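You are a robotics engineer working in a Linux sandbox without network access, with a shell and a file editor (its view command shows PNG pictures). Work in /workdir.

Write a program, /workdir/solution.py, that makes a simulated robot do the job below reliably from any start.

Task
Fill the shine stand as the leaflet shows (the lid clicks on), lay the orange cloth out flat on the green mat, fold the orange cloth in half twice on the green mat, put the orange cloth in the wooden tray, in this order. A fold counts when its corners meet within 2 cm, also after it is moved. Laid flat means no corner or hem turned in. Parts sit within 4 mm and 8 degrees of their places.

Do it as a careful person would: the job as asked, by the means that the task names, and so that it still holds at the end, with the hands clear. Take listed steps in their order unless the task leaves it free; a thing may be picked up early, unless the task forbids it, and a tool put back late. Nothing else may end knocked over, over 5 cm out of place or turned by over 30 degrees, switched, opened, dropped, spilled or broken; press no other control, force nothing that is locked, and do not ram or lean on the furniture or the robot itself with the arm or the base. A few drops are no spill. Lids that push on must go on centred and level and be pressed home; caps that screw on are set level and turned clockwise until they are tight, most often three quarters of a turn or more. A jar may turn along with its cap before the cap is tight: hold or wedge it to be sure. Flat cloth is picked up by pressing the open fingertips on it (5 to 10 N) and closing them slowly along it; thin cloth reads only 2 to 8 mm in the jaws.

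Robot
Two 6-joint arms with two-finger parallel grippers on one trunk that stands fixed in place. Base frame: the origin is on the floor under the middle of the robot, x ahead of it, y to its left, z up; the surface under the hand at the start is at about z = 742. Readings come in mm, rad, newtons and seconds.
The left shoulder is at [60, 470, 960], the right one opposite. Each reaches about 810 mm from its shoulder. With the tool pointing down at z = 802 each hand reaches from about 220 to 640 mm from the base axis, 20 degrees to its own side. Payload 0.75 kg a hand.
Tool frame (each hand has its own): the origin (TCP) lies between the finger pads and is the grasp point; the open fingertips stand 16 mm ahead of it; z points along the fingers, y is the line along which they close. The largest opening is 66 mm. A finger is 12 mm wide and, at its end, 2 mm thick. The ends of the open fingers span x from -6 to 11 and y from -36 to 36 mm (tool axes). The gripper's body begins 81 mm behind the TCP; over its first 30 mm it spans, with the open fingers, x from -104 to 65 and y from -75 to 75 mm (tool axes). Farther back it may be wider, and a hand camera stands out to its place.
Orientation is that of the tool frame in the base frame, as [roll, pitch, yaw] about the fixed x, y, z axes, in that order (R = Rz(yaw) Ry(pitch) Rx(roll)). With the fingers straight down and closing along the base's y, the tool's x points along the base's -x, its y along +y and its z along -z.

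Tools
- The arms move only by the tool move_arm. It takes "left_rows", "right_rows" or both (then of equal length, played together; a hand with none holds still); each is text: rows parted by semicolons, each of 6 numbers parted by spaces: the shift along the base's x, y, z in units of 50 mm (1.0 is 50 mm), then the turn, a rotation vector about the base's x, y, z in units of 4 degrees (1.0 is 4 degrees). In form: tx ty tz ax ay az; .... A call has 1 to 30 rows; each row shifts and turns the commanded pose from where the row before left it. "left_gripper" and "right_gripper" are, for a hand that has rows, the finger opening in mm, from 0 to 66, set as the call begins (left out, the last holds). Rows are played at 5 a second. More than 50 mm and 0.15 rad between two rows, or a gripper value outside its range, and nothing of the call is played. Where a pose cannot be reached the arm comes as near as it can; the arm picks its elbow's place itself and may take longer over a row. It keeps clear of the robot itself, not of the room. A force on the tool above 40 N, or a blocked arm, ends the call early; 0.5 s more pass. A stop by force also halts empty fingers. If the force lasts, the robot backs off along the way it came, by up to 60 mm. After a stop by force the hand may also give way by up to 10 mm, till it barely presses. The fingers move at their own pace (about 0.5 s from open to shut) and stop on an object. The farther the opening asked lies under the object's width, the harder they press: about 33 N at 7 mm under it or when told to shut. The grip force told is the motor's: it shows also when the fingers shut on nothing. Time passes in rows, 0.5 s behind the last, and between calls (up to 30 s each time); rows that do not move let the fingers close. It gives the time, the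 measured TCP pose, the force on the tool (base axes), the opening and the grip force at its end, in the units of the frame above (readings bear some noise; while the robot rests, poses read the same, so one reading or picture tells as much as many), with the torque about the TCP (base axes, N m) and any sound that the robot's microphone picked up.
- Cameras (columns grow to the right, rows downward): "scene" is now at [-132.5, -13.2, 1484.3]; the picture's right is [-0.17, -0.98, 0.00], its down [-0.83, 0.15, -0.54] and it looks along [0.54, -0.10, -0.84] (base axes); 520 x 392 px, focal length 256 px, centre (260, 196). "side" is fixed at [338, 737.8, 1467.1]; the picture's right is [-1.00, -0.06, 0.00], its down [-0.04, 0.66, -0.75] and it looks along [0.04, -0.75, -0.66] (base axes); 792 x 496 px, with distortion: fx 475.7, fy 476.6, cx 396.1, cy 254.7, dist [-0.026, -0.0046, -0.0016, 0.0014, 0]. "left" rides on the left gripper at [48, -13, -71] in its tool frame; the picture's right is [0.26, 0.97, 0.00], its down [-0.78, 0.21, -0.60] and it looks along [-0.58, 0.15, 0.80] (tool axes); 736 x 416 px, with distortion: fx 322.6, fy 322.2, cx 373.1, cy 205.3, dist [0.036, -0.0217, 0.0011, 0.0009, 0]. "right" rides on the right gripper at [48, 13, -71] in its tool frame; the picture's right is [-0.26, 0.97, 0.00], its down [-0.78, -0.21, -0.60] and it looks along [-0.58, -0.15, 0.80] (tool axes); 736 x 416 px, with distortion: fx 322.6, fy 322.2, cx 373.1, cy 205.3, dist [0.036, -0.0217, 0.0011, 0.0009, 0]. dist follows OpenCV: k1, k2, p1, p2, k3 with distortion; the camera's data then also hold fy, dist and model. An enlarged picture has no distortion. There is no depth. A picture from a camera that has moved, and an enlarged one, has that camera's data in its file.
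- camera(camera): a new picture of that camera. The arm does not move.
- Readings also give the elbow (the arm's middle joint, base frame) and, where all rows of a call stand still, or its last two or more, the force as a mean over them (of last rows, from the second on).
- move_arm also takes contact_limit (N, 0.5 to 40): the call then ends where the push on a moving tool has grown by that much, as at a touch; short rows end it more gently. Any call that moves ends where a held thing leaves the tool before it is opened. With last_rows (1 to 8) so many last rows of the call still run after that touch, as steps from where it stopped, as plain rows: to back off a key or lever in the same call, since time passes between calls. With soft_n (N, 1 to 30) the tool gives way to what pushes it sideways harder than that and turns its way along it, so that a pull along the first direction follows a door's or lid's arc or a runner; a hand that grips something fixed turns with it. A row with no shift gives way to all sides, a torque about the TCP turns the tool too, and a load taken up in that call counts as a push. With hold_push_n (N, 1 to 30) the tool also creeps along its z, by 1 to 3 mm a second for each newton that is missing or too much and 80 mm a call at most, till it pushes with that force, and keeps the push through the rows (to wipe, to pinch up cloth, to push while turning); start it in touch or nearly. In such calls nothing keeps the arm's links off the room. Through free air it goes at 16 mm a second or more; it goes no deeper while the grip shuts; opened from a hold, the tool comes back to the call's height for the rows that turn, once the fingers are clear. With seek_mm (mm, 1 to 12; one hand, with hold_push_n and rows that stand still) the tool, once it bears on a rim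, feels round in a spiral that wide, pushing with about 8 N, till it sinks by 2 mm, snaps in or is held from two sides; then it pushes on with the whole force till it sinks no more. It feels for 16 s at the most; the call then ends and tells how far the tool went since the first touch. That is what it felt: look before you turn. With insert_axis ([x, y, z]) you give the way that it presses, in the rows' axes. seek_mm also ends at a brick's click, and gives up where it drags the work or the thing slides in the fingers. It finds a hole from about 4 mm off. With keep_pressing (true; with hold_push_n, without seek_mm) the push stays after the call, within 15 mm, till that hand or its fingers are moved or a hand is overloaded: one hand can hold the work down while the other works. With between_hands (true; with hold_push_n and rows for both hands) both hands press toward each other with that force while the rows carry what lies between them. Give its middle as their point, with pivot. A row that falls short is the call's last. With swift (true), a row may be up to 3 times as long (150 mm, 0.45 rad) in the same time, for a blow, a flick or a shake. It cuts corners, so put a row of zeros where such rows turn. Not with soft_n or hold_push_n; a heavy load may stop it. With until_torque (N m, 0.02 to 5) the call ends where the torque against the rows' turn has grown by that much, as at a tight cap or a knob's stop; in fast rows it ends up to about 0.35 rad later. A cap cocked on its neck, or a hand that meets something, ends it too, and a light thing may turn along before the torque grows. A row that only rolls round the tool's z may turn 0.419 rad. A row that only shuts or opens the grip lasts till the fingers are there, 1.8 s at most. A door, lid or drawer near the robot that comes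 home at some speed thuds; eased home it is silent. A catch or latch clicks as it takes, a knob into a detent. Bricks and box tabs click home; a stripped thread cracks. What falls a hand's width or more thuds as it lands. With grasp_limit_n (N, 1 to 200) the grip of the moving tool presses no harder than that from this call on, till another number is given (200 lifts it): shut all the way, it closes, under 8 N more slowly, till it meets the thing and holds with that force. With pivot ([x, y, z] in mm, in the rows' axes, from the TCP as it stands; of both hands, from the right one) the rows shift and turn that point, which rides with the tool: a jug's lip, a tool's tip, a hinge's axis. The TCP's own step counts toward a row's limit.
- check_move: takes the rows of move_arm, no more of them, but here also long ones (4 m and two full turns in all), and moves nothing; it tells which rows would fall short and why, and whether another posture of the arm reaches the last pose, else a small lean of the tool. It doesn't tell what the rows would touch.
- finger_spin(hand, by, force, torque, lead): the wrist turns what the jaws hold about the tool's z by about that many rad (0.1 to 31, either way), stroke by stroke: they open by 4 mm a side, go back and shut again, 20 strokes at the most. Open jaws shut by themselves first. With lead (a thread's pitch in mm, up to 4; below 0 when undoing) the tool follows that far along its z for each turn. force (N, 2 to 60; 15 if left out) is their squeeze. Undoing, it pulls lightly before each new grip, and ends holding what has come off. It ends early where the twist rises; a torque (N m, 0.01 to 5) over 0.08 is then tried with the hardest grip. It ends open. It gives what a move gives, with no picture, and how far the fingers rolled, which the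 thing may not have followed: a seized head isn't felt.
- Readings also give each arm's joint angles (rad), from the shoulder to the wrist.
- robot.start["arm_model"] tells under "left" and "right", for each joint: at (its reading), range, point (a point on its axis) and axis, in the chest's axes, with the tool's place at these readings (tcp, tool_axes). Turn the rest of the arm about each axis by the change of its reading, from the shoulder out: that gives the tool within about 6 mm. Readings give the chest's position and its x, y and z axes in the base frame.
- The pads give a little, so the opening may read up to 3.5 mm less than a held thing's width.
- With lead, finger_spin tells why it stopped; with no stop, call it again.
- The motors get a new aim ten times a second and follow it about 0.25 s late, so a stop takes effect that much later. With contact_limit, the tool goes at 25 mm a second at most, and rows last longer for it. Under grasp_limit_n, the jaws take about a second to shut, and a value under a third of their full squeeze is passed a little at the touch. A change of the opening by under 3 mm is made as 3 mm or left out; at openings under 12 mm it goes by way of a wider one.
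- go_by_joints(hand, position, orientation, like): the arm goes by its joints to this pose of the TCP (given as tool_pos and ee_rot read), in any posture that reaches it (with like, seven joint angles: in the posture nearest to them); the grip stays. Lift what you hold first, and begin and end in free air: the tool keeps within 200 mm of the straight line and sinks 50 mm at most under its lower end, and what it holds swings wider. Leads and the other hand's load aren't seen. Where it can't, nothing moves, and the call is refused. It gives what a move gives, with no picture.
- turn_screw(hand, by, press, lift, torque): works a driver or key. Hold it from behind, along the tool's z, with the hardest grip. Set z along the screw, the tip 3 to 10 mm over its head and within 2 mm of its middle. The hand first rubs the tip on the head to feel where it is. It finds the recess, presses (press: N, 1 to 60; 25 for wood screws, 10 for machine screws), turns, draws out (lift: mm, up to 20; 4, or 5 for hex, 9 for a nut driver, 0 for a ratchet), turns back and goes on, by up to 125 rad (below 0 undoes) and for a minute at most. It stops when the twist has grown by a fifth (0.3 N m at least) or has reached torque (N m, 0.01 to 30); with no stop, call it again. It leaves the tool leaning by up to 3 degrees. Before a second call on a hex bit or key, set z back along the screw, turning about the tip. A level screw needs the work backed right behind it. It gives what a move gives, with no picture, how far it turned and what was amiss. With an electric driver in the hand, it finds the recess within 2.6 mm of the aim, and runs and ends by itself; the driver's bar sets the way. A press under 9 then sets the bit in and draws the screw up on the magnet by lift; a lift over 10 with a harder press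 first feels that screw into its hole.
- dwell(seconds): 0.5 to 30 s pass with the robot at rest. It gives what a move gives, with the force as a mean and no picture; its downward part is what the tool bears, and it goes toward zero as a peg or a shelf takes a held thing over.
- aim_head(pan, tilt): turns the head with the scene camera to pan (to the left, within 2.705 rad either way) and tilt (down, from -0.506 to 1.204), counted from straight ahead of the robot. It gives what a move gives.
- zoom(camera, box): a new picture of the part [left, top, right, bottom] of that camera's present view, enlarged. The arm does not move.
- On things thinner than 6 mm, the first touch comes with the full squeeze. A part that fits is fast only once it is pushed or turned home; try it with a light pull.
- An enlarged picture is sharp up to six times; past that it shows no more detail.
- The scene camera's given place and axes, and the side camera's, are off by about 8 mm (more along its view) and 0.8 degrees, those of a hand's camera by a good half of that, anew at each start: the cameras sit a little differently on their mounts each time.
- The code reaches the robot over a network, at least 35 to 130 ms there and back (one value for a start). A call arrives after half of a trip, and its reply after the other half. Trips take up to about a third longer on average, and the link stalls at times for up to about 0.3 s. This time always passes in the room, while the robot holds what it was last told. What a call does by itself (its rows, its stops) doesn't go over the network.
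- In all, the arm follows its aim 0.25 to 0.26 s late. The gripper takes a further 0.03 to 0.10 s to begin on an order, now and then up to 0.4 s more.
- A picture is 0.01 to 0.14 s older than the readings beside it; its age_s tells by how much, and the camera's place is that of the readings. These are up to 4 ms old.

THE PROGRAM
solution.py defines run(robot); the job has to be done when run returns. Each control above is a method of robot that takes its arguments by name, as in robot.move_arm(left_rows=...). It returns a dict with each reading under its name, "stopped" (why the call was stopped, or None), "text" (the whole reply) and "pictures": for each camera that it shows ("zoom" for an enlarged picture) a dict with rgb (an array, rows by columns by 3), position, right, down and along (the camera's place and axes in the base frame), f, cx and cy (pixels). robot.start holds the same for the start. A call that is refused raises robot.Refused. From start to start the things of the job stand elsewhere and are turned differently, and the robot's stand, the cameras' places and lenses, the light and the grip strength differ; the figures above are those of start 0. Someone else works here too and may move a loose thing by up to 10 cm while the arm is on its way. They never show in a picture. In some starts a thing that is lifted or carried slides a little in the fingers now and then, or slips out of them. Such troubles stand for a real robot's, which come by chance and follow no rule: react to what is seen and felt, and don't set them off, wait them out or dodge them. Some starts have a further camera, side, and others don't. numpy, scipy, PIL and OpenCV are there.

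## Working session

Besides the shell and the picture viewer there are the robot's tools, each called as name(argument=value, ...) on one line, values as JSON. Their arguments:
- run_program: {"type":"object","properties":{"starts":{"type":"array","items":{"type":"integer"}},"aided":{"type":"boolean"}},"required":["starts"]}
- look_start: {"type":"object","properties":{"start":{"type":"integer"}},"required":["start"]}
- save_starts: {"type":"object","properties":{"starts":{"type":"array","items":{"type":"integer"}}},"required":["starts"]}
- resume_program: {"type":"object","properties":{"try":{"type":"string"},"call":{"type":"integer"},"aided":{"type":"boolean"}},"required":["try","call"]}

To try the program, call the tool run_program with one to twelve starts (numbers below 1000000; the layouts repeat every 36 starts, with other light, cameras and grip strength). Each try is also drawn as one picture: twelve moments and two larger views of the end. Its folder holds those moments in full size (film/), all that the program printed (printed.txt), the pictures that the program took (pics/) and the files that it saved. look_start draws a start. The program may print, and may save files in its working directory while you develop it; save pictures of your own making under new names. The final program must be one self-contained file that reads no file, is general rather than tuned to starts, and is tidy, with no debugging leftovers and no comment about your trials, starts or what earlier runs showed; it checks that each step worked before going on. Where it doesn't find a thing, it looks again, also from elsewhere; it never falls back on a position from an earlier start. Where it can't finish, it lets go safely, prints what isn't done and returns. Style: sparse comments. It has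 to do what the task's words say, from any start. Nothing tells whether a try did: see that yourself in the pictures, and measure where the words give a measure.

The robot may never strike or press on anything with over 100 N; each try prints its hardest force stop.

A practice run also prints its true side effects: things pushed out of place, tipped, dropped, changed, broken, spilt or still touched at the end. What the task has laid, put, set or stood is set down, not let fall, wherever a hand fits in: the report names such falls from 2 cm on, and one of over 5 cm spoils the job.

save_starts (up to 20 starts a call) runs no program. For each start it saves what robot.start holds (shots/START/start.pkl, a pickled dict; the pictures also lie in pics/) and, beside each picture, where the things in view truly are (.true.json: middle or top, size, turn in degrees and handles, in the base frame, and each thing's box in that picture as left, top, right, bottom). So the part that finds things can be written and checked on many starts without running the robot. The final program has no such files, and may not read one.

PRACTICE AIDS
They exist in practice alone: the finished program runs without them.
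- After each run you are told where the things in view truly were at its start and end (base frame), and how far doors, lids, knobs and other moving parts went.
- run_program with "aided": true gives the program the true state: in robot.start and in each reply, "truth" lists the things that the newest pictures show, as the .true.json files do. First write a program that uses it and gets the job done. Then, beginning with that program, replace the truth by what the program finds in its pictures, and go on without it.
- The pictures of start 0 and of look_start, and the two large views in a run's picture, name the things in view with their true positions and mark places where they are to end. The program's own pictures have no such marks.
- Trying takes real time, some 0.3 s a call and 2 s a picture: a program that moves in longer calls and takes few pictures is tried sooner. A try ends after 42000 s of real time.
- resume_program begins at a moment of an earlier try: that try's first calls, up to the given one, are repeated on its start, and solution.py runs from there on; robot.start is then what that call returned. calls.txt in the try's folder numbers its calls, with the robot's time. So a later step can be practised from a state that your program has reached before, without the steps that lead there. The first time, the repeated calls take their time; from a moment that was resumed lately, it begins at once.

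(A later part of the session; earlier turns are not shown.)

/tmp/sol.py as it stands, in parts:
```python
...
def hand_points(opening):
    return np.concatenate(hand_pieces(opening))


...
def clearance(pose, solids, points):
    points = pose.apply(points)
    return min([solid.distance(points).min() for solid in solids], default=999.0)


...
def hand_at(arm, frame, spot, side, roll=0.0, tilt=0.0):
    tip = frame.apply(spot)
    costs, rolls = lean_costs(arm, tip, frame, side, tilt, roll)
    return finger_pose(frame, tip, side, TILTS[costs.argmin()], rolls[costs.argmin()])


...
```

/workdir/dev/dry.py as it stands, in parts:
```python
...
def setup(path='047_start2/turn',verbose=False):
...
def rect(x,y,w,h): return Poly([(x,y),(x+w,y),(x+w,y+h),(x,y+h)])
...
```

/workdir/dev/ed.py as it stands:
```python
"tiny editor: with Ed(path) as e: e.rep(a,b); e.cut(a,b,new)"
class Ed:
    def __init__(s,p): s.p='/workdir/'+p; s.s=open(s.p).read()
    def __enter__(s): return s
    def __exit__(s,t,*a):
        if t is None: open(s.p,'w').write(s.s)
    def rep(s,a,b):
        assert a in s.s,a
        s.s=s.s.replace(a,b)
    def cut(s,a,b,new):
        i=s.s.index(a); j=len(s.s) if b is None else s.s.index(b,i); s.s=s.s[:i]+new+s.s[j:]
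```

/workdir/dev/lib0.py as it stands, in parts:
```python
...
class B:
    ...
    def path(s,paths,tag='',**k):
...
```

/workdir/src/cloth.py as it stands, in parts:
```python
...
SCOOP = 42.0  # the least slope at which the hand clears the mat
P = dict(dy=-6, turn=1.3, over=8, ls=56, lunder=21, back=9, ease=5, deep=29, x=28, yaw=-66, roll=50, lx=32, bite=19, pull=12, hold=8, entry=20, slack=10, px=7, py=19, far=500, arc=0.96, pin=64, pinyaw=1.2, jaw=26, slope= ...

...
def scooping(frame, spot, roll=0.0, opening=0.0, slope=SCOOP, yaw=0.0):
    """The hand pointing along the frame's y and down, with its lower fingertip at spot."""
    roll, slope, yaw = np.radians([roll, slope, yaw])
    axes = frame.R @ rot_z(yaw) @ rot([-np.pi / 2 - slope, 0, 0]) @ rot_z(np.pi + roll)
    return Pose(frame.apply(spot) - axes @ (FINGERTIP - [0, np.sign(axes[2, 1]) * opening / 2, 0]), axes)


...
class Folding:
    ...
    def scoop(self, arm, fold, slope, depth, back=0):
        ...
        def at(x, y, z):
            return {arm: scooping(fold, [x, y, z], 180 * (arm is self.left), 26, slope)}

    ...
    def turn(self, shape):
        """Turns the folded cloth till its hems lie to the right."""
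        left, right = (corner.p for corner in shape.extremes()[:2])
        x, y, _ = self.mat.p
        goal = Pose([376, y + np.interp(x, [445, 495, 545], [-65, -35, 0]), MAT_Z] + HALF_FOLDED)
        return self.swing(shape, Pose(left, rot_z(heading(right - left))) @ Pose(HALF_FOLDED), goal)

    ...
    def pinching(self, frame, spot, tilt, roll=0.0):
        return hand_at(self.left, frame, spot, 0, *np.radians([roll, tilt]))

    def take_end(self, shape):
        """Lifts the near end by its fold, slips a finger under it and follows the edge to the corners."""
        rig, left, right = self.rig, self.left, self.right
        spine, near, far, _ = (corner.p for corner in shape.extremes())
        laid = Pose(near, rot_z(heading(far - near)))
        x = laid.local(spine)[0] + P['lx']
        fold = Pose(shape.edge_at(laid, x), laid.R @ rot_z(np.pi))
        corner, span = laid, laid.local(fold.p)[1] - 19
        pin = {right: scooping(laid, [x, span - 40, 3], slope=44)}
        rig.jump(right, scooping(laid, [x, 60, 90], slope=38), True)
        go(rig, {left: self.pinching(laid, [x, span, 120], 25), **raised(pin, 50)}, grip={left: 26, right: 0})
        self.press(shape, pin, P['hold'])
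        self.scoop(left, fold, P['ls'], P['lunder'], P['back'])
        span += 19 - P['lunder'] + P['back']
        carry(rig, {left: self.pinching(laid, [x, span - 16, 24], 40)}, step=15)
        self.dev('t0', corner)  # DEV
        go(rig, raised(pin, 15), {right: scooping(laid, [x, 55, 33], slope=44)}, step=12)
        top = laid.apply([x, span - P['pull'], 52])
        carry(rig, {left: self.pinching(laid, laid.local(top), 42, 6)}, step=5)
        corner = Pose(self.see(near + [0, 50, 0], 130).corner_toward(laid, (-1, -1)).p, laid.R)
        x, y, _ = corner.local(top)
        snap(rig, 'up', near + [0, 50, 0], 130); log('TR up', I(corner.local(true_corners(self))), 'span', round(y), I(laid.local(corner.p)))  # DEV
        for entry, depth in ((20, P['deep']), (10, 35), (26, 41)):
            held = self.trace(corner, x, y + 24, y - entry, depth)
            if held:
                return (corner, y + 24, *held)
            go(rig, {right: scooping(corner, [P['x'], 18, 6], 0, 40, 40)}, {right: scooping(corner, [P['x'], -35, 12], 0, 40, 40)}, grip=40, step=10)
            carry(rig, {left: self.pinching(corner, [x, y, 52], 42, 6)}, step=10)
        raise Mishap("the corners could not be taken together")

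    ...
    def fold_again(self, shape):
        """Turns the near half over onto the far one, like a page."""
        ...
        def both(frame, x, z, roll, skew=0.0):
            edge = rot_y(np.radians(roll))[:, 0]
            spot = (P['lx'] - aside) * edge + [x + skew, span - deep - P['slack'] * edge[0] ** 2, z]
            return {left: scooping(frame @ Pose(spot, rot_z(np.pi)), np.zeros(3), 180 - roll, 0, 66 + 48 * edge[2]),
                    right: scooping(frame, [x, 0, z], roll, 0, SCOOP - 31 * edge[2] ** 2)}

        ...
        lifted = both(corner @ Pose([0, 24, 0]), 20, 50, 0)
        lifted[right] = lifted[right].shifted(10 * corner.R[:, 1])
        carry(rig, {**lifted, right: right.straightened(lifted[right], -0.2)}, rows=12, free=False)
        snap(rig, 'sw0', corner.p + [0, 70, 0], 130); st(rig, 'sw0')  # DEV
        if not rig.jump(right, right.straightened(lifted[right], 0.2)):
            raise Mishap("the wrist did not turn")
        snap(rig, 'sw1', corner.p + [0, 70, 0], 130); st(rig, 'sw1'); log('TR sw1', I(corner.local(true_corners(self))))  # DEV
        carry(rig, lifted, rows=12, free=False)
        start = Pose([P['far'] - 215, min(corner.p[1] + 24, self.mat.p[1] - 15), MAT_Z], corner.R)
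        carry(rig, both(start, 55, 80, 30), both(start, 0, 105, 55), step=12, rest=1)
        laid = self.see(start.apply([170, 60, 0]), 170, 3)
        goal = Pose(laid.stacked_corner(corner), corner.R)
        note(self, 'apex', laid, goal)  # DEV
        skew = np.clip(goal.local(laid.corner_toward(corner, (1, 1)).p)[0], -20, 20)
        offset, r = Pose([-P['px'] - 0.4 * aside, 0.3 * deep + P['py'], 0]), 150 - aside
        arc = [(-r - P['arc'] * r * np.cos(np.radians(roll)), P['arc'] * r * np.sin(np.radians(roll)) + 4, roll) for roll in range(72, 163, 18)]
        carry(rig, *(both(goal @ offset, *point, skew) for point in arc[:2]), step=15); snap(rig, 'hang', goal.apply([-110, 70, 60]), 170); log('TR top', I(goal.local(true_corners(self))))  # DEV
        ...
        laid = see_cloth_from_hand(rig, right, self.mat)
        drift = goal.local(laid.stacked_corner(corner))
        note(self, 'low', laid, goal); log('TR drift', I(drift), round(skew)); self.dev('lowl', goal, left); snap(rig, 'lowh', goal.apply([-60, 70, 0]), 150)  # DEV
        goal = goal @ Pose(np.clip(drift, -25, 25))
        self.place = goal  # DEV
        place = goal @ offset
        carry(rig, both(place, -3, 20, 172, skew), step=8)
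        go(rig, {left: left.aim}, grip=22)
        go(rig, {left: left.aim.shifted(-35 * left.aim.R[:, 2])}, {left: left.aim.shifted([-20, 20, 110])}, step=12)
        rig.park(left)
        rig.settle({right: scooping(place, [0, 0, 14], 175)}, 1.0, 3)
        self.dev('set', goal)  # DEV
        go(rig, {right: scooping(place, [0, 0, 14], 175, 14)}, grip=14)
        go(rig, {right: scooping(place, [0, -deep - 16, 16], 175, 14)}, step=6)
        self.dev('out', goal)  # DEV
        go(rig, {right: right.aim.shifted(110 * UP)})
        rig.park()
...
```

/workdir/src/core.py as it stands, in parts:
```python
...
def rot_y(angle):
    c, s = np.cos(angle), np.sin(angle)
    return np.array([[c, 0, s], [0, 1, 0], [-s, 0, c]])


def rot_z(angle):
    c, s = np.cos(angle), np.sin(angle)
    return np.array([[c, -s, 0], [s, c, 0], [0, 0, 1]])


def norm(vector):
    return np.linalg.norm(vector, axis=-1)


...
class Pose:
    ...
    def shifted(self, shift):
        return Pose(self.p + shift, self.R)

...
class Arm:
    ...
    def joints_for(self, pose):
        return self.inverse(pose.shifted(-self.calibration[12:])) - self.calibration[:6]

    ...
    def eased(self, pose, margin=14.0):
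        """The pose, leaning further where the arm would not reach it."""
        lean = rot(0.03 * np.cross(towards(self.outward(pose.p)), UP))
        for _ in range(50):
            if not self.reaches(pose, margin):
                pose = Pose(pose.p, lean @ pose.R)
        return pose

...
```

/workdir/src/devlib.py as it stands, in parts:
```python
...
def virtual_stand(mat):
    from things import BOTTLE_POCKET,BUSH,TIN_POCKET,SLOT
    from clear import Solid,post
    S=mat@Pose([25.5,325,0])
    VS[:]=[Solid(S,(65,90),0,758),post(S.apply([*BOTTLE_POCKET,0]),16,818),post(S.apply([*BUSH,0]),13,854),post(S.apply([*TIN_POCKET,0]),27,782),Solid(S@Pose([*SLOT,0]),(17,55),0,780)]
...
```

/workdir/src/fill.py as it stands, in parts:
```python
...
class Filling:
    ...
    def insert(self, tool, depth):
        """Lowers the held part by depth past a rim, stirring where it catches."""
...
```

```bash
cd /workdir; cat dev/dry.py; cat dev/full_cloth.py; cat src/devlib.py; cat dev/rep.py
```

```text
"kinematic dry run of Folding steps"
import sys,pickle; sys.path.insert(0,'/workdir/src')
import cloth,devlib
from cloth import *
from scipy.spatial import cKDTree
np.set_printoptions(precision=2)
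B=Solid(Pose([-120,0,0]),(300,700),0,870)
class Poly(ClothShape):
    def __init__(s,pts):
        p=np.array([at_height(q,MAT_Z) for q in pts]+[at_height(pts[0],MAT_Z)]); run=np.r_[0,np.cumsum(norm(np.diff(p,axis=0)))]
        s.edge=np.stack([np.interp(np.arange(0,run[-1]),run,c) for c in p.T],-1); s.centre=s.edge.mean(0); s.area=1e9; s.corners=s.extremes(); s.view=type('V',(),dict(pose=Pose([-132,-13,1484])))
    def still_in(s,*a): return True
    def creases(s,*a): return 0
def setup(path='047_start2/turn',verbose=False):
    rig,ex=pickle.load(open('/workdir/runs/%s.pkl'%path,'rb')); mat=ex['mat']; virtual_stand(mat); n=[0]
    def play(self,paths,grip=None,**k):
        n[0]+=1; out=[]; line=[f for f in __import__('inspect').stack() if f.frame.f_locals.get('self').__class__.__name__=='Folding'][0].lineno
        for a,ps in paths.items():
            if grip is not None: a.opening=max(3,grip[a] if isinstance(grip,dict) else grip)
            q=np.array([a.joints_for(p) for p in [a.aim]+ps]); m=np.minimum(q-a.limits[:,0],a.limits[:,1]-q).min(0)
            span=max(norm(p.p-p.R[:,2]*HAND-a.shoulder-a.calibration[12:]) for p in ps)
            if m.min()<.03 or verbose: out.append('%s j%d margin %.2f'%(a.side,m.argmin()+1,m.min()))
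            if np.abs(q[:,4]).min()<.25: out.append('%s singular %.2f'%(a.side,np.abs(q[:,4]).min()))
            if np.abs(np.diff(q,axis=0)).max()>.4: out.append('%s step %.2f'%(a.side,np.abs(np.diff(q,axis=0)).max()))
            if span>597: out.append('%s span %.0f'%(a.side,span))
        c=[]
        for i in range(len(ps)):
            l,r=[(paths[a][i] if a in paths else a.aim).apply(hand_points(a.opening)) for a in self.arms]; b=np.r_[l,r]
            c.append([cKDTree(l).query(r,distance_upper_bound=99)[0].min(),B.distance(b).min(),min(S.distance(b).min() for S in VS),b[:,2].min()-MAT_Z])
        for name,v,lim in zip(('gap','body','stand','low'),np.min(c,0),(8,0,20,-3)):
            if v<lim or verbose: out.append('%s %.0f'%(name,v))
        if np.min(c,0)[2]<20:
            k=np.argmin([S.distance(b).min() for S in VS]); q=b[VS[k].distance(b).argmin()]; out.append('solid %d at %s tool %s tip %s'%(k,I(q),I((paths[self.left][-1] if self.left in paths else self.left.aim).local(q)),I((paths[self.left][-1] if self.left in paths else self.left.aim).apply(FINGERTIP))))
        if out: print('line',line,*out,sep='  ')
        for a,ps in paths.items(): a.aim=ps[-1]; a.joints=a.joints_for(ps[-1])
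        return True
    def jump(self,a,pose,cocked=False): a.cocked=cocked; a.aim=pose; a.joints=a.joints_for(pose); return play(self,{a:[pose]})
    Rig.play=play; Rig.jump=jump; Rig.head_view=lambda *a:None
    for k in ('note','snap','st','log','sidesnap','keep','hide_arm'): setattr(cloth,k,lambda *a,**k:None)
    cloth.true_corners=lambda f:f.right.pose.apply(np.tile([3,0,-18.],(4,1)))
    Folding.dev=lambda *a,**k:None
    return Folding(rig,mat,VS)
def rect(x,y,w,h): return Poly([(x,y),(x+w,y),(x+w,y+h),(x,y+h)])
if __name__=='__main__':
    P.update(eval('dict(%s)'%(sys.argv[1:] or [''])[0]))
    for mx in P.get('mx',(445,545)):
      for my in P.get('my',(-100,-150,-200)):
        print('MAT',mx,my); f=setup(verbose=P.get('v')); f.mat=Pose([mx,my,MAT_Z]); virtual_stand(f.mat); y=my+np.interp(mx,[445,495,545],[-65,-35,0])
        yc=min(y+30,my-15)-24; xf=P['far']
        f.see=lambda p=None,r=0,h=0:{110:rect(374,y+16,300,160),130:rect(367,y+8,300,160),230:rect(376,y,305,170),170:rect(xf-155,yc,155,178)}.get(r)
        def sh(rig,a,mat):
            c=a.camera(a.joints,a.calibration).local([xf-8,yc,MAT_Z]); print('   pixel',I(c[:2]/c[2]*322+[373,205])); return rect(xf-163,yc,155,178)
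        cloth.see_cloth_from_hand=sh
        f.fold_again(rect(376,y,305,170))
        f.find_tray=lambda:f.mat@Pose([-30,-350,0]); f.face_tray(rect(xf-163,yc,155,178)); f.stow(rect(min(mx-30,460)-89,min(-45,my+120)-77,178,155))
import sys; sys.path.insert(0,'/workdir/src')
from cloth import *
V={0:dict(ls=50),1:dict(ls=50),3:dict(ls=50),11:dict(ls=50),14:dict(ls=50),17:dict(ls=50),12:dict(ls=60),16:dict(ls=60)}
def run(robot):
    P.update(V.get(start_no(),{}))
    try:
        rig,mat=begin(robot); virtual_stand(mat); f=Folding(rig,mat,VS); f.fold(); f.put_away(); log('DONE')
    except Trouble as e: log('TROUBLE',e); let_go(rig)
    away(rig)
import os,pickle,time,sys
from core import *
np.set_printoptions(precision=1,suppress=True,linewidth=190)
class Proxy:
    "records every call, for offline work"
    def __init__(s,robot): s._r=robot; s.start=robot.start; s.Refused=robot.Refused; s.calls=[]; s.truth={t['name']:t for t in robot.start.get('truth',[])}
    def __getattr__(s,n):
        f=getattr(s._r,n)
        def g(**k):
            try: r=f(**k)
            except s.Refused as e: log('REFUSED',len(s.calls),n,e); raise
            s.calls.append((n,k,r))
            if r.get('pictures'): s.truth.update({t['name']:t for t in r.get('truth',[])})
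            if r['stopped']: log('STOPPED',len(s.calls),r['stopped'])
            if not r.get('pictures'):
                for l in r['text'].split('\n'):
                    if not l.startswith(('t:','left_','right_','left joints','right joints','chest','head pan','stops so far')) and l.strip() and l!=r['stopped']: log('TEXT',len(s.calls),l[:200])
            return r
        return g
_f=None
def log(*a,**k):
    global _f
    if _f is None: _f=open('log.txt','w')
    print(*a,file=_f,flush=True,**k)
def save_state(rig,name,**extra):
    r=rig.robot; rig.robot=None
    pickle.dump((rig,extra),open(name+'.pkl','wb')); rig.robot=r; log('state',name,'at call',len(r.calls))
def load_state(robot,path):
    rig,extra=pickle.load(open(path,'rb')); rig.robot=robot; rig.snaps=0; return rig,extra
def cloth_truth(rig,mat,tag=''):
    v=rig.head_view(mat.p-[25,0,0],310); t=rig.robot.truth['orange cloth']; c=np.array(t['own_corners'])
    log(tag,len(rig.robot.calls),'cloth',(c-at_height(mat.p,0)).astype(int).tolist(),t['lies_open'],t['top_z'],'sides',norm(c-np.roll(c,-1,0)))
    return c
def peek(rig,p,r=150):
    if 'side' not in SIDE: return
    v=SIDE['side']; c=v.project(p); h=r*v.scale(p)*np.array([1,.63])
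    rig.robot.zoom(camera='side',box=[float(x) for x in np.r_[c-h,c+h]])
SIDE={}
def side_init(rig):
    try: SIDE['side']=View(rig.robot.camera(camera='side')['pictures']['side'])
    except Exception as e: log('no side',e)
S6=[1,1,1,57,57,57]
def st(rig,tag,*arms):
    log(tag,len(rig.robot.calls),*['%s %.1f %.1f %.1f F%d %d %d o%.1f'%(a.side[0],*a.aim.twist_to(a.pose)[:3],*a.force.round(),a.opening) for a in arms or rig.arms])
def begin(robot):
    from calib import find_mat,calibrate_hands
    robot=Proxy(robot); rig=Rig(robot); path='/workdir/cache/%d.pkl'%start_no()
    if os.path.exists(path):
        old,ex=pickle.load(open(path,'rb')); mat,tm=ex['mat'],ex['true_mat']; rig.head=old.head
        for a,b in zip(rig.arms,old.arms): a.calibration=b.calibration; a.lead=b.lead
        for arm in rig.arms: rig.jump(arm,arm.home)
        rig.take(robot.aim_head(pan=-0.06,tilt=0.88)); rig.take(robot.dwell(seconds=.5))
        from calib import fit_grid
        rig.head=rig.head.placed(fit_grid(rig.head_view(mat.p-[25,0,0],310),mat,(8,4,2))[0].pose)
    else:
        for arm in rig.arms: rig.jump(arm,arm.home)
        mat=find_mat(rig); tm=np.array(robot.truth['green mat']['top'])
        calibrate_hands(rig,mat); rig.park(); save_state(rig,'cal',mat=mat,true_mat=tm)
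    from calib import recentre
    mat=recentre(rig,mat); side_init(rig); TM.append(tm)
    return rig,mat
TM=[]
def resume(robot,path):
    rig,ex=load_state(Proxy(robot),'/workdir/runs/'+path+'.pkl'); TM.append(ex['true_mat']); side_init(rig); return rig,ex['mat']
def checkpoint(rig,mat,name): save_state(rig,name,mat=mat,true_mat=TM[0])
def start_no(): return int(os.getcwd().split('start')[-1].split('_')[0])
def ctruth(rig,tag=''):
    t=rig.robot.truth.get('orange cloth')
    if not t or not TM: return
    c=np.array(t['own_corners'])-TM[0]
    log(tag,len(rig.robot.calls),'TRUE',c.astype(int).tolist(),t['lies_open'],t['top_z'],'sides',norm(c-np.roll(c,-1,0)))
    return c
NAMES={'wax tin':'small wax tin','tin lid':'blue tin lid','bottle':'white lotion bottle','dauber':'dauber','brush':'red shine brush'}
def ptruth(rig,mat,kind,pose):
    t=rig.robot.truth.get(NAMES[kind.name])
    if not t or not TM: return ''
    return 'TRUE %.1f %.1f %.1f t%d'%(*(mat.apply(np.array(t['centre'])-TM[0])-pose.apply([0,0,kind.height/2])),t['tilt'])
KEPT=[]
def keep(name,*a):
    KEPT.append(name); pickle.dump(a,open('k%02d %s.pkl'%(len(KEPT),name),'wb'))

_play=Rig.play
def _checked(self,paths,**k):
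    from clear import hand_points,Solid
    from scipy.spatial import cKDTree
    P=hand_points(40); B=Solid(Pose([-120,0,0]),(300,700),0,870); n=len(next(iter(paths.values()))); gap=body=stand=999
    for i in list(range(0,n,2))+[n-1]:
        a,b=[(paths[x][i] if x in paths else x.aim).apply(P) for x in self.arms]
        gap=min(gap,cKDTree(a).query(b[::2],distance_upper_bound=60)[0].min()); body=min(body,B.distance(a).min(),B.distance(b).min())
        if VS: stand=min(stand,*[S.distance(np.r_[a,b]).min() for S in VS])
    if gap<8 or body<5 or stand<15: log('TEXT close',len(self.robot.calls),'gap %.0f body %.0f stand %.0f'%(gap,body,stand))
    return _play(self,paths,**k)
Rig.play=_checked
def spread(c,n):
    if c is None: return ''
    d=c[:,None]-c[None]
    if n==1: d=np.array([c[3]-c[0],c[2]-c[1]])
    return 'xy %.0f 3d %.0f'%(norm(d[...,:2]).max(),norm(d).max())+(' %s'%d.astype(int).tolist() if n==1 else '')
def snap(rig,name,point,radius):
    v=rig.head_view(point,radius); cv2.imwrite('v_%s.png'%name,v.rgb[...,::-1]); return v
def sidesnap(rig,name,p,r):
    if 'side' not in SIDE: return
    v=SIDE['side']; c=v.project(p); h=r*v.scale(p)*np.array([1,.63])
    cv2.imwrite('v_%s.png'%name,rig.robot.zoom(camera='side',box=[float(x) for x in np.r_[c-h,c+h]])['pictures']['zoom']['rgb'][...,::-1])

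def true_corners(f): return f.mat.apply(np.array(f.rig.robot.truth['orange cloth']['own_corners'])-TM[0])
def I(v): return str(np.round(v).astype(int).tolist()).replace(' ','')
def note(f,name,shape,F,pts=()):
    cv2.imwrite('v_%s.png'%name,shape.view.rgb[...,::-1]); c=true_corners(f); keep(name,shape.view,f.mat,F,c)
    log('NOTE',name,'FL,FR,NR,NL',I(F.local(c)),'seen',I(F.local(pts)[:,:2]) if len(pts) else '')

VS=[]
def virtual_stand(mat):
    from things import BOTTLE_POCKET,BUSH,TIN_POCKET,SLOT
    from clear import Solid,post
    S=mat@Pose([25.5,325,0])
    VS[:]=[Solid(S,(65,90),0,758),post(S.apply([*BOTTLE_POCKET,0]),16,818),post(S.apply([*BUSH,0]),13,854),post(S.apply([*TIN_POCKET,0]),27,782),Solid(S@Pose([*SLOT,0]),(17,55),0,780)]
def again(f,step,s):
    from cloth import Mishap
    for k in range(3):
        try: return step(s)
        except Mishap as e:
            log('TROUBLE',step.__name__,e)
            if 'pinch' not in str(e) and 'moved' not in str(e): raise
            f.rig.move({a:[a.aim.shifted(-UP*15*(a.opening<15))] for a in f.rig.arms},step=10)
            f.rig.move({a:[a.aim.shifted(UP*110)] for a in f.rig.arms},grip=40,step=15); f.rig.park(); s=f.see()
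    raise Trouble('gave up')

def away(rig):
    "fewer things in view at the end"
    rig.robot.aim_head(pan=-2.6,tilt=-.4)
    if min(a.opening for a in rig.arms)>15: rig.move({a:[a.tool(a.shoulder+[420,0,330],0,1.5)] for a in rig.arms})
Arm.cocked=False

def report(f,step,s):
    name=dict(spread='flat0',flatten='flat',fold_once='fold1',fold_again='fold2',stow='tray').get(step,step); c=true_corners(f)
    note(f,name,s,f.place if name=='fold2' else f.mat)
    if 'flat' in name: log('RESULT flat',f.rig.robot.truth['orange cloth']['lies_open'],I(norm(c-np.roll(c,-1,0))))
    if name=='fold1': log('RESULT f1',spread(c,1))
    if name=='fold2': log('RESULT f2',spread(c,2),I(f.place.local(c)))
    if name=='face': log('RESULT face',spread(c,2))
    if name=='tray': log('RESULT stow',spread(c,2),I(f.mat.local(c)))
    else: checkpoint(f.rig,f.mat,name)
"compact report of a run: NL-FL (and NR-FR) by stage"
import glob,re,sys,numpy as np
J=lambda v:','.join(map(str,v))
for d in sorted(glob.glob('/workdir/runs/%s_*'%sys.argv[1]),key=lambda d:int(d.split('start')[-1])):
    out=[]
    for l in open(d+'/log.txt'):
        w=l.split(); m=re.search(r'\[\[.*?\]\]',l); c=m and np.array(eval(m.group(0)))
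        if l.startswith('RESULT flat'): out.append('%s'%w[2])
        elif l.startswith('NOTE flat'): out.append('z%d e%d'%(c[:,2].max(),np.abs(c[:,:2]).max()))
        elif l.startswith('RESULT f1'): out.append('F1 %s (%s|%s)'%(w[5],J(c[0]),J(c[1])))
        elif l.startswith(('NOTE turn','TR up')): out.append('%s %s'%(w[1],J((c[3]-c[0])[:2]))+(' S%s%s'%(w[-2],w[-1]) if w[1]=='up' else ''))
        elif l.startswith('TR drift'): out.append('drift %s %s'%(w[2],w[3]))
        elif l.startswith('TR held'): out.append('held %s %s %s'%(w[2],J((c[0]-c[1])[::2]),w[-1]))
        elif l.startswith('RESULT f2'): out.append('F2 %s (%s)'%(w[5],'|'.join(J(p[:2]) for p in c)))
        elif l.startswith(('TR r2','TR s2')): s2=c; out.append('jaw %s'%w[-1][:-1])
        elif l.startswith('RESULT stow'): out.append('END %s dy %s'%(w[5],J(((c-c[0])-(s2-s2[0]))[1:,1])))
        elif l.startswith(('TROUBLE','STOP','REFUSED','SAY','DONE')) or l.startswith('TEXT') and 'close' not in l and 'heard' not in l: out.append('!'+l.strip()[:70])
    print(d.split('start')[-1]+':',*out,sep='  ')
```

```bash
cd /workdir/tmp; time python3 ../dev/dry.py "mx=[445,495,545],my=[-100,-200]"; cat ../src/clear.py
```

```text
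MAT 445 -100
line  373  right singular 0.20
line  375  right singular 0.20
line  378  right singular 0.19
line  388  stand 18  solid 2 at [494,124,836] tool [4,-76,-112] tip [469,-13,781]
   pixel [551,85]
line  395  left j6 margin -0.14  left step 6.14
line  397  stand 19  solid 2 at [488,116,916] tool [32,-76,-78] tip [449,7,872]
line  479  gap 8
MAT 445 -200
line  139  left j2 margin -0.01
line  373  right singular 0.20  right step 0.41
line  375  right singular 0.20
line  378  right singular 0.20
line  388  left j6 margin -0.04  left step 6.09  left span 599  stand 16  solid 2 at [493,26,836] tool [4,-76,-112] tip [469,-110,781]
   pixel [548,85]
line  395  left j2 margin -0.17  left span 619
line  396  left j2 margin -0.17  left span 619
line  397  left j2 margin -0.17  left span 614  stand 17  solid 2 at [487,18,916] tool [32,-76,-78] tip [448,-91,872]
MAT 495 -100
line  373  right singular 0.20
line  375  right singular 0.20
line  378  right singular 0.19
line  388  stand 18  solid 1 at [481,146,833] tool [-10,-76,-112] tip [469,7,781]
   pixel [552,85]
line  395  left j6 margin -0.07  left step 6.15
MAT 495 -200
line  373  right singular 0.20
line  375  right singular 0.20
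line  378  right singular 0.20
line  388  left j6 margin -0.14  left step 6.09  stand 17  solid 1 at [480,49,833] tool [-10,-76,-112] tip [469,-91,781]
   pixel [549,85]
line  395  left j2 margin -0.10  left span 604
line  396  left j2 margin -0.10  left span 604
line  397  left j2 margin -0.10  left span 600
MAT 545 -100
line  346  right singular 0.24
line  346  right singular 0.23
line  346  right singular 0.22
from core import *

# ---------------------------------------------------------------- clearance

class Solid:
    """An upright box with rounded upright edges, from the table to top; a cylinder if half is zero."""

    def __init__(self, pose, half, radius, top):
        self.pose, self.half, self.radius, self.top = pose, np.array(half, float), radius, top

    def distance(self, points):
        side = box_distance(self.pose.local(points), self.half, self.radius)
        above = points[:, 2] - self.top
        return np.where((side > 0) & (above > 0), np.hypot(side, above), np.maximum(side, above))


def post(point, radius, top):
    return Solid(Pose(point), (0, 0), radius, top)


def block(low, high, pitch=14.0):
    axes = [np.linspace(a, b, int(np.ceil(abs(b - a) / pitch)) + 1) for a, b in zip(low, high)]
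    return np.stack(np.meshgrid(*axes), -1).reshape(-1, 3)


HAND_BODY = [block((-38, -76, -112), (32, 76, -78)), block((-110, -24, -160), (-38, 24, -81)),
             block((30, -30, -90), (64, 30, -56)), block((-40, -38, -230), (36, 38, -112), 24)]


def hand_pieces(opening):
    """The hand as convex clouds of points in the tool's frame."""
    finger = np.concatenate([block((-5 - 0.32 * back, opening / 2, 16 - back),
                                   (10 + 0.28 * back, opening / 2 + min(2.5 + 0.57 * back, 42), 16 - back), 7)
                             for back in (0, 4, 9, 16, 25, 36, 49, 64, 80)])
    return [finger, finger * [1, -1, 1]] + HAND_BODY


def hand_points(opening):
    return np.concatenate(hand_pieces(opening))


def hide_arm(view, arm):
    """Marks what the arm covers in a picture from the head."""
    shoulder, elbow, wrist = (block(point - 35, point + 35, 70) + arm.calibration[12:]
                              for point in arm.chain(arm.joints + arm.calibration[:6])[1][1:4])
    links = [np.r_[shoulder, elbow], np.r_[elbow, wrist]]
    for points in links + [arm.pose.apply(piece) for piece in hand_pieces(arm.opening)]:
        cv2.fillConvexPoly(view.hidden, cv2.convexHull(np.int32(np.clip(view.project(points), -9999, 9999))), 1)


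def clearance(pose, solids, points):
    points = pose.apply(points)
    return min([solid.distance(points).min() for solid in solids], default=999.0)Traceback (most recent call last):
  File "/workdir/tmp/../dev/dry.py", line 54, in <module>
    f.fold_again(rect(376,y,305,170))
    ~~~~~~~~~~~~^^^^^^^^^^^^^^^^^^^^^
  File "/workdir/src/cloth.py", line 362, in fold_again
    corner, span, aside, deep = self.take_end(shape)
                                ~~~~~~~~~~~~~^^^^^^^
  File "/workdir/src/cloth.py", line 329, in take_end
    raise Mishap("the corners could not be taken together")
cloth.Mishap: the corners could not be taken together

real	0m7.328s
user	0m7.262s
sys	0m0.136s
```

```bash
cd /workdir; PYTHONPATH=dev python3 - <<'E'
from ed import Ed
with Ed('src/cloth.py') as e:
    e.rep("""            edge = rot_y(np.radians(roll))[:, 0]
""","""            edge, past = rot_y(np.radians(roll))[:, 0], max(roll - 90, 0)
""")
    e.rep("np.zeros(3), 180 - roll, 0, 66 + 48 * edge[2]),","np.zeros(3), 180 - roll + P['lag'] * past, 0, 66 + 48 * edge[2], P['lyaw'] * past),")
    e.rep("far=500,","far=490, lag=0.4, lyaw=0.45,")
with Ed('dev/dry.py') as e:
    e.rep("110:rect(374,y+16,300,160)","110:rect(384,y+16,300,160)")
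    e.rep("        f.fold_again(","        tr=f.trace; f.trace=lambda *a:tr(*a) or (20,25)\n        f.fold_again(")
E
cd tmp; python3 ../dev/dry.py "mx=[445,495,545],my=[-100,-200]" | grep -v "right singular 0...$"
```

```text
MAT 445 -100
line  388  left singular 0.20  left step 5.83
   pixel [552,92]
line  479  gap 8
MAT 445 -200
line  139  left j2 margin -0.01
line  373  left span 599  right singular 0.20  right step 0.41
line  388  left singular 0.20  left step 5.92
   pixel [549,92]
MAT 495 -100
line  388  left j6 margin -0.06  left singular 0.20  left step 5.77
   pixel [553,92]
line  395  left j6 margin -0.06  left singular 0.23
MAT 495 -200
line  388  left j6 margin -0.02  left singular 0.20  left step 5.83
   pixel [549,92]
MAT 545 -100
line  388  left j6 margin -0.06  left singular 0.20  left step 5.78
   pixel [553,91]
line  395  left j6 margin -0.06  left singular 0.23
MAT 545 -200
line  388  left j6 margin -0.02  left singular 0.20  left step 5.84
   pixel [551,92]
```

```bash
cd /workdir/tmp; cat > q.py <<'E'
import sys; sys.path.insert(0,'/workdir/dev')
from dry import *
np.set_printoptions(precision=0,suppress=True)
for mx,my in ((445,-100),(495,-200)):
  f=setup(); f.mat=Pose([mx,my,MAT_Z]); virtual_stand(f.mat); left=f.left
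  y=my+np.interp(mx,[445,495,545],[-65,-35,0]); yc=min(y+30,my-15)
  for lag,lyaw,s0 in ((0,0,66),(.4,.45,66),(.6,.3,66),(.6,.45,66),(.5,.2,60)):
    print(mx,my,lag,lyaw,s0)
    for roll in (0,30,55,72,90,108,126,144,162,172):
        r=130; x=490-r-.96*r*np.cos(np.radians(roll))-20 if roll>60 else {0:400,30:330,55:275}[roll]; z=.96*r*np.sin(np.radians(roll))+4 if roll>60 else 80
        edge,past=rot_y(np.radians(roll))[:,0],max(roll-90,0)
        p=scooping(Pose([x,yc+125,MAT_Z+z],rot_z(np.pi)),np.zeros(3),180-roll+lag*past,0,s0+48*edge[2],lyaw*past)
        print('  ',roll,np.degrees(left.joints_for(p)),'span %.0f'%norm(p.p-p.R[:,2]*HAND-left.shoulder-left.calibration[12:]),'stand %.0f'%clearance(p,VS,hand_points(3)),'spine',I(100*p.R[:,0]))
E
python3 q.py
```

```text
445 -100 0 0 66
   0 [47. 42. 72. 23. 50. 34.] span 522 stand 80 spine [-100,0,0]
   30 [ 48.  32. 104.  86.  30.   4.] span 417 stand 49 spine [-87,-33,37]
   55 [ 51.  33. 118. 130.  43. -13.] span 359 stand 63 spine [-57,-37,73]
   72 [ 47.  30. 117. 126.  48.   8.] span 366 stand 68 spine [-31,-33,89]
   90 [ 43.  33. 111. 120.  51.  30.] span 390 stand 57 spine [0,-31,95]
   108 [ 40.  36. 103. 112.  49.  55.] span 419 stand 46 spine [31,-33,89]
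   126 [38. 39. 95. 98. 45. 86.] span 452 stand 31 spine [59,-37,72]
   144 [ 38.  44.  84.  77.  40. 124.] span 486 stand 23 spine [81,-36,46]
   162 [ 40.  49.  72.  49.  42. 168.] span 522 stand 24 spine [95,-24,19]
   172 [  41.   54.   64.   35.   46. -168.] span 543 stand 29 spine [99,-12,7]
445 -100 0.4 0.45 66
   0 [47. 42. 72. 23. 50. 34.] span 522 stand 80 spine [-100,0,0]
   30 [ 48.  32. 104.  86.  30.   4.] span 417 stand 49 spine [-87,-33,37]
   55 [ 51.  33. 118. 130.  43. -13.] span 359 stand 63 spine [-57,-37,73]
   72 [ 47.  30. 117. 126.  48.   8.] span 366 stand 68 spine [-31,-33,89]
   90 [ 43.  33. 111. 120.  51.  30.] span 390 stand 57 spine [0,-31,95]
   108 [ 42.  34. 108. 125.  44.  41.] span 400 stand 51 spine [23,-31,92]
   126 [ 43.  35. 104. 126.  32.  56.] span 417 stand 38 spine [47,-30,83]
   144 [ 45.  38.  97. 111.  17.  88.] span 445 stand 37 spine [70,-25,67]
   162 [  47.   43.   85.   26.   15. -170.] span 486 stand 45 spine [88,-11,46]
   172 [  48.   48.   75.    7.   26. -141.] span 513 stand 52 spine [94,1,33]
445 -100 0.6 0.3 66
   0 [47. 42. 72. 23. 50. 34.] span 522 stand 80 spine [-100,0,0]
   30 [ 48.  32. 104.  86.  30.   4.] span 417 stand 49 spine [-87,-33,37]
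   55 [ 51.  33. 118. 130.  43. -13.] span 359 stand 63 spine [-57,-37,73]
   72 [ 47.  30. 117. 126.  48.   8.] span 366 stand 68 spine [-31,-33,89]
   90 [ 43.  33. 111. 120.  51.  30.] span 390 stand 57 spine [0,-31,95]
   108 [ 41.  35. 107. 121.  46.  40.] span 406 stand 46 spine [16,-33,93]
   126 [ 41.  36. 101. 115.  36.  55.] span 427 stand 39 spine [33,-39,86]
   144 [42. 39. 94. 95. 24. 86.] span 455 stand 36 spine [51,-44,73]
   162 [ 44.  44.  82.  44.  22. 148.] span 492 stand 36 spine [70,-46,55]
   172 [ 45.  49.  74.  22.  30. 176.] span 517 stand 42 spine [79,-43,43]
445 -100 0.6 0.45 66
   0 [47. 42. 72. 23. 50. 34.] span 522 stand 80 spine [-100,0,0]
   30 [ 48.  32. 104.  86.  30.   4.] span 417 stand 49 spine [-87,-33,37]
   55 [ 51.  33. 118. 130.  43. -13.] span 359 stand 63 spine [-57,-37,73]
   72 [ 47.  30. 117. 126.  48.   8.] span 366 stand 68 spine [-31,-33,89]
   90 [ 43.  33. 111. 120.  51.  30.] span 390 stand 57 spine [0,-31,95]
   108 [ 42.  34. 108. 125.  44.  37.] span 400 stand 50 spine [17,-32,93]
   126 [ 43.  35. 104. 126.  32.  49.] span 417 stand 42 spine [36,-36,86]
   144 [ 45.  38.  97. 111.  17.  78.] span 445 stand 37 spine [57,-37,73]
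   162 [ 47.  43.  85.  26.  15. 175.] span 485 stand 43 spine [77,-32,55]
   172 [  48.   48.   76.    7.   26. -158.] span 513 stand 51 spine [87,-25,43]
445 -100 0.5 0.2 60
   0 [46. 40. 78. 33. 44. 25.] span 506 stand 72 spine [-100,0,0]
   30 [ 47.  33. 107. 102.  34. -12.] span 406 stand 37 spine [-87,-29,40]
   55 [ 51.  36. 119. 135.  52. -19.] span 355 stand 56 spine [-57,-29,77]
   72 [ 47.  33. 117. 131.  56.   2.] span 363 stand 61 spine [-31,-24,92]
   90 [ 42.  36. 111. 126.  58.  24.] span 388 stand 50 spine [0,-21,98]
   108 [ 40.  38. 107. 124.  54.  37.] span 408 stand 38 spine [17,-23,96]
   126 [ 39.  39. 101. 118.  45.  53.] span 429 stand 31 spine [35,-30,89]
   144 [ 39.  41.  94. 104.  33.  78.] span 455 stand 26 spine [53,-38,76]
   162 [ 41.  45.  84.  69.  26. 124.] span 486 stand 26 spine [71,-41,57]
   172 [ 43.  49.  77.  44.  28. 156.] span 507 stand 30 spine [80,-40,45]
495 -200 0 0 66
   0 [53. 58. 42. 18. 62. 45.] span 584 stand 89 spine [-100,0,0]
   30 [54. 41. 86. 72. 28. 25.] span 480 stand 74 spine [-87,-33,37]
   55 [ 58.  40. 102. 128.  35.  -4.] span 425 stand 103 spine [-57,-37,73]
   72 [ 54.  37. 101. 126.  40.  15.] span 429 stand 107 spine [-31,-33,89]
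   90 [ 50.  40.  95. 121.  43.  37.] span 449 stand 89 spine [0,-31,95]
   108 [ 47.  44.  88. 110.  42.  64.] span 476 stand 58 spine [31,-33,89]
   126 [45. 48. 78. 93. 39. 99.] span 506 stand 38 spine [59,-37,72]
   144 [ 44.  53.  65.  66.  39. 142.] span 540 stand 29 spine [81,-36,46]
   162 [  46.   62.   46.   38.   48. -174.] span 578 stand 29 spine [95,-24,19]
   172 [  47.   72.   27.   26.   60. -151.] span 600 stand 32 spine [99,-12,7]
495 -200 0.4 0.45 66
   0 [53. 58. 42. 18. 62. 45.] span 584 stand 89 spine [-100,0,0]
   30 [54. 41. 86. 72. 28. 25.] span 480 stand 74 spine [-87,-33,37]
   55 [ 58.  40. 102. 128.  35.  -4.] span 425 stand 103 spine [-57,-37,73]
   72 [ 54.  37. 101. 126.  40.  15.] span 429 stand 107 spine [-31,-33,89]
   90 [ 50.  40.  95. 121.  43.  37.] span 449 stand 89 spine [0,-31,95]
   108 [ 50.  41.  93. 125.  36.  48.] span 459 stand 71 spine [23,-31,92]
   126 [ 50.  43.  87. 121.  24.  67.] span 477 stand 60 spine [47,-30,83]
   144 [ 51.  47.  78.  73.  12. 131.] span 506 stand 55 spine [70,-25,67]
   162 [  53.   55.   62.    8.   26. -148.] span 548 stand 51 spine [88,-11,46]
   172 [  53.   62.   47.    2.   41. -132.] span 576 stand 50 spine [94,1,33]
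495 -200 0.6 0.3 66
   0 [53. 58. 42. 18. 62. 45.] span 584 stand 89 spine [-100,0,0]
   30 [54. 41. 86. 72. 28. 25.] span 480 stand 74 spine [-87,-33,37]
   55 [ 58.  40. 102. 128.  35.  -4.] span 425 stand 103 spine [-57,-37,73]
   72 [ 54.  37. 101. 126.  40.  15.] span 429 stand 107 spine [-31,-33,89]
   90 [ 50.  40.  95. 121.  43.  37.] span 449 stand 89 spine [0,-31,95]
   108 [ 49.  42.  91. 120.  38.  48.] span 464 stand 67 spine [16,-33,93]
   126 [ 48.  44.  85. 110.  28.  68.] span 485 stand 48 spine [33,-39,86]
   144 [ 49.  48.  75.  73.  21. 113.] span 513 stand 37 spine [51,-44,73]
   162 [ 50.  56.  60.  25.  30. 172.] span 552 stand 38 spine [70,-46,55]
   172 [  51.   63.   46.   13.   42. -170.] span 578 stand 44 spine [79,-43,43]
495 -200 0.6 0.45 66
   0 [53. 58. 42. 18. 62. 45.] span 584 stand 89 spine [-100,0,0]
   30 [54. 41. 86. 72. 28. 25.] span 480 stand 74 spine [-87,-33,37]
   55 [ 58.  40. 102. 128.  35.  -4.] span 425 stand 103 spine [-57,-37,73]
   72 [ 54.  37. 101. 126.  40.  15.] span 429 stand 107 spine [-31,-33,89]
   90 [ 50.  40.  95. 121.  43.  37.] span 449 stand 89 spine [0,-31,95]
   108 [ 50.  41.  93. 125.  36.  44.] span 459 stand 71 spine [17,-32,93]
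   126 [ 50.  43.  87. 121.  24.  60.] span 477 stand 56 spine [36,-36,86]
   144 [ 51.  47.  78.  74.  12. 120.] span 506 stand 51 spine [57,-37,73]
   162 [  53.   55.   62.    8.   26. -162.] span 548 stand 53 spine [77,-32,55]
   172 [  53.   62.   48.    2.   41. -148.] span 576 stand 55 spine [87,-25,43]
495 -200 0.5 0.2 60
   0 [51. 53. 52. 25. 53. 39.] span 567 stand 79 spine [-100,0,0]
   30 [53. 41. 90. 92. 29.  5.] span 469 stand 68 spine [-87,-29,40]
   55 [ 57.  42. 103. 136.  43. -12.] span 420 stand 99 spine [-57,-29,77]
   72 [ 54.  40. 102. 133.  47.   8.] span 425 stand 102 spine [-31,-24,92]
   90 [ 50.  43.  96. 128.  50.  30.] span 447 stand 82 spine [0,-21,98]
   108 [ 48.  45.  91. 125.  45.  43.] span 464 stand 56 spine [17,-23,96]
   126 [ 46.  47.  85. 116.  37.  62.] span 485 stand 35 spine [35,-30,89]
   144 [46. 50. 76. 93. 27. 96.] span 510 stand 24 spine [53,-38,76]
   162 [ 48.  55.  63.  48.  27. 151.] span 544 stand 24 spine [71,-41,57]
   172 [  49.   60.   53.   28.   35. -183.] span 566 stand 29 spine [80,-40,45]
```

```bash
cd /workdir; PYTHONPATH=dev python3 - <<'E'
from ed import Ed
with Ed('src/cloth.py') as e:
    e.rep("66 + 48 * edge[2], P['lyaw'] * past),","P['s0'] + (P['s0'] - 20) * edge[2], P['lyaw'] * (roll == 0)),")
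    e.rep("lag=0.4, lyaw=0.45,","lag=0.45, lyaw=20, s0=62, ty=[-65, -50, -15],")
    e.rep("return hand_at(self.left, frame, spot, 0, *np.radians([roll, tilt]))","return hand_at(self.left, frame @ Pose(spot, rot_z(np.radians(P['lyaw']))), np.zeros(3), 0, *np.radians([roll, tilt]))")
    e.rep("180 * (arm is self.left), 26, slope)}","180 * (arm is self.left), 26, slope, P['lyaw'] * (arm is self.left))}")
    e.rep("min(corner.p[1] + 24, self.mat.p[1] - 15)","corner.p[1] + 24")
    e.rep("[445, 495, 545], [-65, -35, 0]","[445, 495, 545], P['ty']")
with Ed('dev/dry.py') as e:
    e.rep("[445,495,545],[-65,-35,0]","[445,495,545],P['ty']")
    e.rep("yc=min(y+30,my-15)-24","yc=y+4")
E
cd tmp; python3 ../dev/dry.py "mx=[445,495,545],my=[-100,-150,-200]" | grep -v "right singular 0...$"
```

```text
MAT 445 -100
line  135  stand 20  solid 2 at [482,138,861] tool [-110,24,-134] tip [412,2,751]
line  139  stand 18  solid 2 at [482,119,862] tool [-110,24,-134] tip [412,-17,751]
line  388  stand 20  solid 2 at [487,130,825] tool [-38,-76,-112] tip [455,-15,781]
   pixel [552,92]
line  397  stand 15  solid 2 at [459,126,903] tool [-38,-76,-78] tip [434,5,871]
line  479  gap 8
MAT 445 -150
line  135  stand 20  solid 2 at [482,88,861] tool [-110,24,-134] tip [412,-48,751]
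line  139  stand 18  solid 2 at [482,69,862] tool [-110,24,-134] tip [412,-67,751]
line  388  stand 19  solid 2 at [487,81,825] tool [-38,-76,-112] tip [454,-63,781]
   pixel [550,92]
line  397  stand 15  solid 2 at [459,77,903] tool [-38,-76,-78] tip [434,-44,871]
line  479  gap 8
MAT 445 -200
line  135  stand 20  solid 2 at [482,38,861] tool [-110,24,-134] tip [412,-98,751]
line  139  stand 18  solid 2 at [482,19,862] tool [-110,24,-134] tip [412,-117,751]
line  373  right singular 0.20  right step 0.41
line  388  stand 18  solid 2 at [487,32,825] tool [-38,-76,-112] tip [454,-112,781]
   pixel [549,92]
line  395  left j2 margin -0.09  left span 603
line  396  left j2 margin -0.09  left span 603
line  397  left j2 margin -0.09  left span 598  stand 14  solid 2 at [458,28,903] tool [-38,-76,-78] tip [434,-93,871]
MAT 495 -100
line  315  left step 0.42
   pixel [552,92]
MAT 495 -150
line  388  stand 20  solid 1 at [487,96,825] tool [-38,-76,-112] tip [455,-49,781]
   pixel [551,92]
MAT 495 -200
line  388  stand 19  solid 1 at [487,47,825] tool [-38,-76,-112] tip [454,-98,781]
   pixel [549,92]
line  395  left j2 margin 0.03
line  396  left j2 margin 0.03
line  397  left j2 margin 0.03
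MAT 545 -100
line  315  left step 0.47
   pixel [553,92]
MAT 545 -150
   pixel [552,92]
MAT 545 -200
   pixel [550,92]
```

```bash
cd /workdir; PYTHONPATH=dev python3 - <<'E'
from ed import Ed
with Ed('src/cloth.py') as e:
    e.rep("""            return {left: scooping(frame @ Pose(spot, rot_z(np.pi)), np.zeros(3), 180 - roll + P['lag'] * past, 0, P['s0'] + (P['s0'] - 20) * edge[2], P['lyaw'] * (roll == 0)),""",
    """            return {left: left.eased(scooping(frame @ Pose(spot, rot_z(np.pi)), np.zeros(3), 180 - roll + P['lag'] * past, 0, P['s0'] + (P['s0'] - 20) * edge[2], P['lyaw'] * (roll == 0)), 9),""")
    e.rep("{left: left.aim.shifted(-35 * left.aim.R[:, 2])}, {left: left.aim.shifted([-20, 20, 110])}","{left: left.aim.shifted(-24 * left.aim.R[:, 2])}, {left: left.aim.shifted([-20, 14, 110])}")
    e.rep("[x, span - 16, 24], 40)}, step=15)","[x, span - 16, 24], 40)}, step=8)")
with Ed('dev/full_cloth.py') as e:
    e.cut("V={","def run","V={k:dict(dy=-2) for k in (0,3,7,11,12,14)}\n")
E
cat dev/full_cloth.py; cat dev/ed.py; cd tmp; python3 ../dev/dry.py "mx=[445,495,545],my=[-100,-200]" | grep -v "right singular 0...$"; ls ../runs | grep 076; cat ../dev/ab.py
```

```text
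import sys; sys.path.insert(0,'/workdir/src')
from cloth import *
V={k:dict(dy=-2) for k in (0,3,7,11,12,14)}
def run(robot):
    P.update(V.get(start_no(),{}))
    try:
        rig,mat=begin(robot); virtual_stand(mat); f=Folding(rig,mat,VS); f.fold(); f.put_away(); log('DONE')
    except Trouble as e: log('TROUBLE',e); let_go(rig)
    away(rig)
"tiny editor: with Ed(path) as e: e.rep(a,b); e.cut(a,b,new)"
class Ed:
    def __init__(s,p): s.p='/workdir/'+p; s.s=open(s.p).read()
    def __enter__(s): return s
    def __exit__(s,t,*a):
        if t is None: open(s.p,'w').write(s.s)
    def rep(s,a,b):
        assert a in s.s,a
        s.s=s.s.replace(a,b)
    def cut(s,a,b,new):
        i=s.s.index(a); j=len(s.s) if b is None else s.s.index(b,i); s.s=s.s[:i]+new+s.s[j:]
MAT 445 -100
line  135  stand 20  solid 2 at [482,138,861] tool [-110,24,-134] tip [412,2,751]
line  139  stand 18  solid 2 at [482,119,862] tool [-110,24,-134] tip [412,-17,751]
line  388  stand 20  solid 2 at [487,130,825] tool [-38,-76,-112] tip [455,-15,781]
   pixel [552,92]
line  479  gap 8
MAT 445 -200
line  135  stand 20  solid 2 at [482,38,861] tool [-110,24,-134] tip [412,-98,751]
line  139  stand 18  solid 2 at [482,19,862] tool [-110,24,-134] tip [412,-117,751]
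line  373  right singular 0.20  right step 0.41
line  388  stand 18  solid 2 at [487,32,825] tool [-38,-76,-112] tip [454,-112,781]
   pixel [549,92]
line  395  left j2 margin 0.00
line  396  left j2 margin 0.00
line  397  left j2 margin 0.00  stand 18  solid 2 at [458,23,898] tool [-38,-76,-78] tip [434,-100,871]
MAT 495 -100
   pixel [552,92]
MAT 495 -200
line  388  stand 19  solid 1 at [487,47,825] tool [-38,-76,-112] tip [454,-98,781]
   pixel [549,92]
line  395  left j2 margin 0.03
line  396  left j2 margin 0.03
line  397  left j2 margin 0.03
MAT 545 -100
   pixel [553,92]
MAT 545 -200
   pixel [550,92]
076_start0
076_start1
076_start11
076_start12
076_start13
076_start15
076_start16
076_start2
076_start3
076_start5
076_start7
076_start8
"a (NR-FR), b (NL-FL), c (FL-FR) along the second fold's direction, by stage"
import glob,re,sys,numpy as np
for d in sorted(sum([glob.glob('/workdir/runs/%s_*'%r) for r in sys.argv[1:]],[]),key=lambda d:list(map(int,re.findall(r'\d+',d)))):
    out=[]
    for l in open(d+'/log.txt'):
        w=l.split(); m=re.search(r'\[\[.*?\]\]',l); c=m and np.array(eval(m.group(0)))
        if c is None or len(c)!=4: continue
        k=w[1]
        if l.startswith('NOTE turn '): out=['turn %d %d'%(c[1,0]-c[2,0],c[3,0]-c[0,0])]
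        if l.startswith('TR hang'): out.append('hang z%d d%s FLz%d y%d'%(c[1,2],str((c[2]-c[1]).tolist()).replace(' ',''),c[0,2],c[1,1]-c[0,1]))
        if w[0]=='NOTE' and k in('apex','low'): out.append('%s %d,%d'%(k,*(c[2]-c[1])[:2]))
        u=c[:,0] if k=='fold2' else -c[:,1] if k in('face','r0','r1','r2','tow','tray') else None
        if u is not None: out.append('%s %d/%d/%d'%(k,u[2]-u[1],u[3]-u[0],u[0]-u[1]))
    print(d.split('/')[-1].replace('_start',' ')+':',*out,sep='  ')
```

```bash
cd /workdir; grep -n "lyaw" src/cloth.py | cut -c1-170; ls runs | tail -3; cp dev/full_cloth.py solution.py; cat solution.py
```

```text
13:P = dict(dy=-6, turn=1.3, over=8, ls=56, lunder=21, back=9, ease=5, deep=29, x=28, yaw=-66, roll=50, lx=32, bite=19, pull=12, hold=8, entry=20, slack=10, px=7, py=19, 
131:            return {arm: scooping(fold, [x, y, z], 180 * (arm is self.left), 26, slope, P['lyaw'] * (arm is self.left))}
299:        return hand_at(self.left, frame @ Pose(spot, rot_z(np.radians(P['lyaw']))), np.zeros(3), 0, *np.radians([roll, tilt]))
367:            return {left: left.eased(scooping(frame @ Pose(spot, rot_z(np.pi)), np.zeros(3), 180 - roll + P['lag'] * past, 0, P['s0'] + (P['s0'] - 20) * edge[2], P['l
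076_start5
076_start7
076_start8
import sys; sys.path.insert(0,'/workdir/src')
from cloth import *
V={k:dict(dy=-2) for k in (0,3,7,11,12,14)}
def run(robot):
    P.update(V.get(start_no(),{}))
    try:
        rig,mat=begin(robot); virtual_stand(mat); f=Folding(rig,mat,VS); f.fold(); f.put_away(); log('DONE')
    except Trouble as e: log('TROUBLE',e); let_go(rig)
    away(rig)
```

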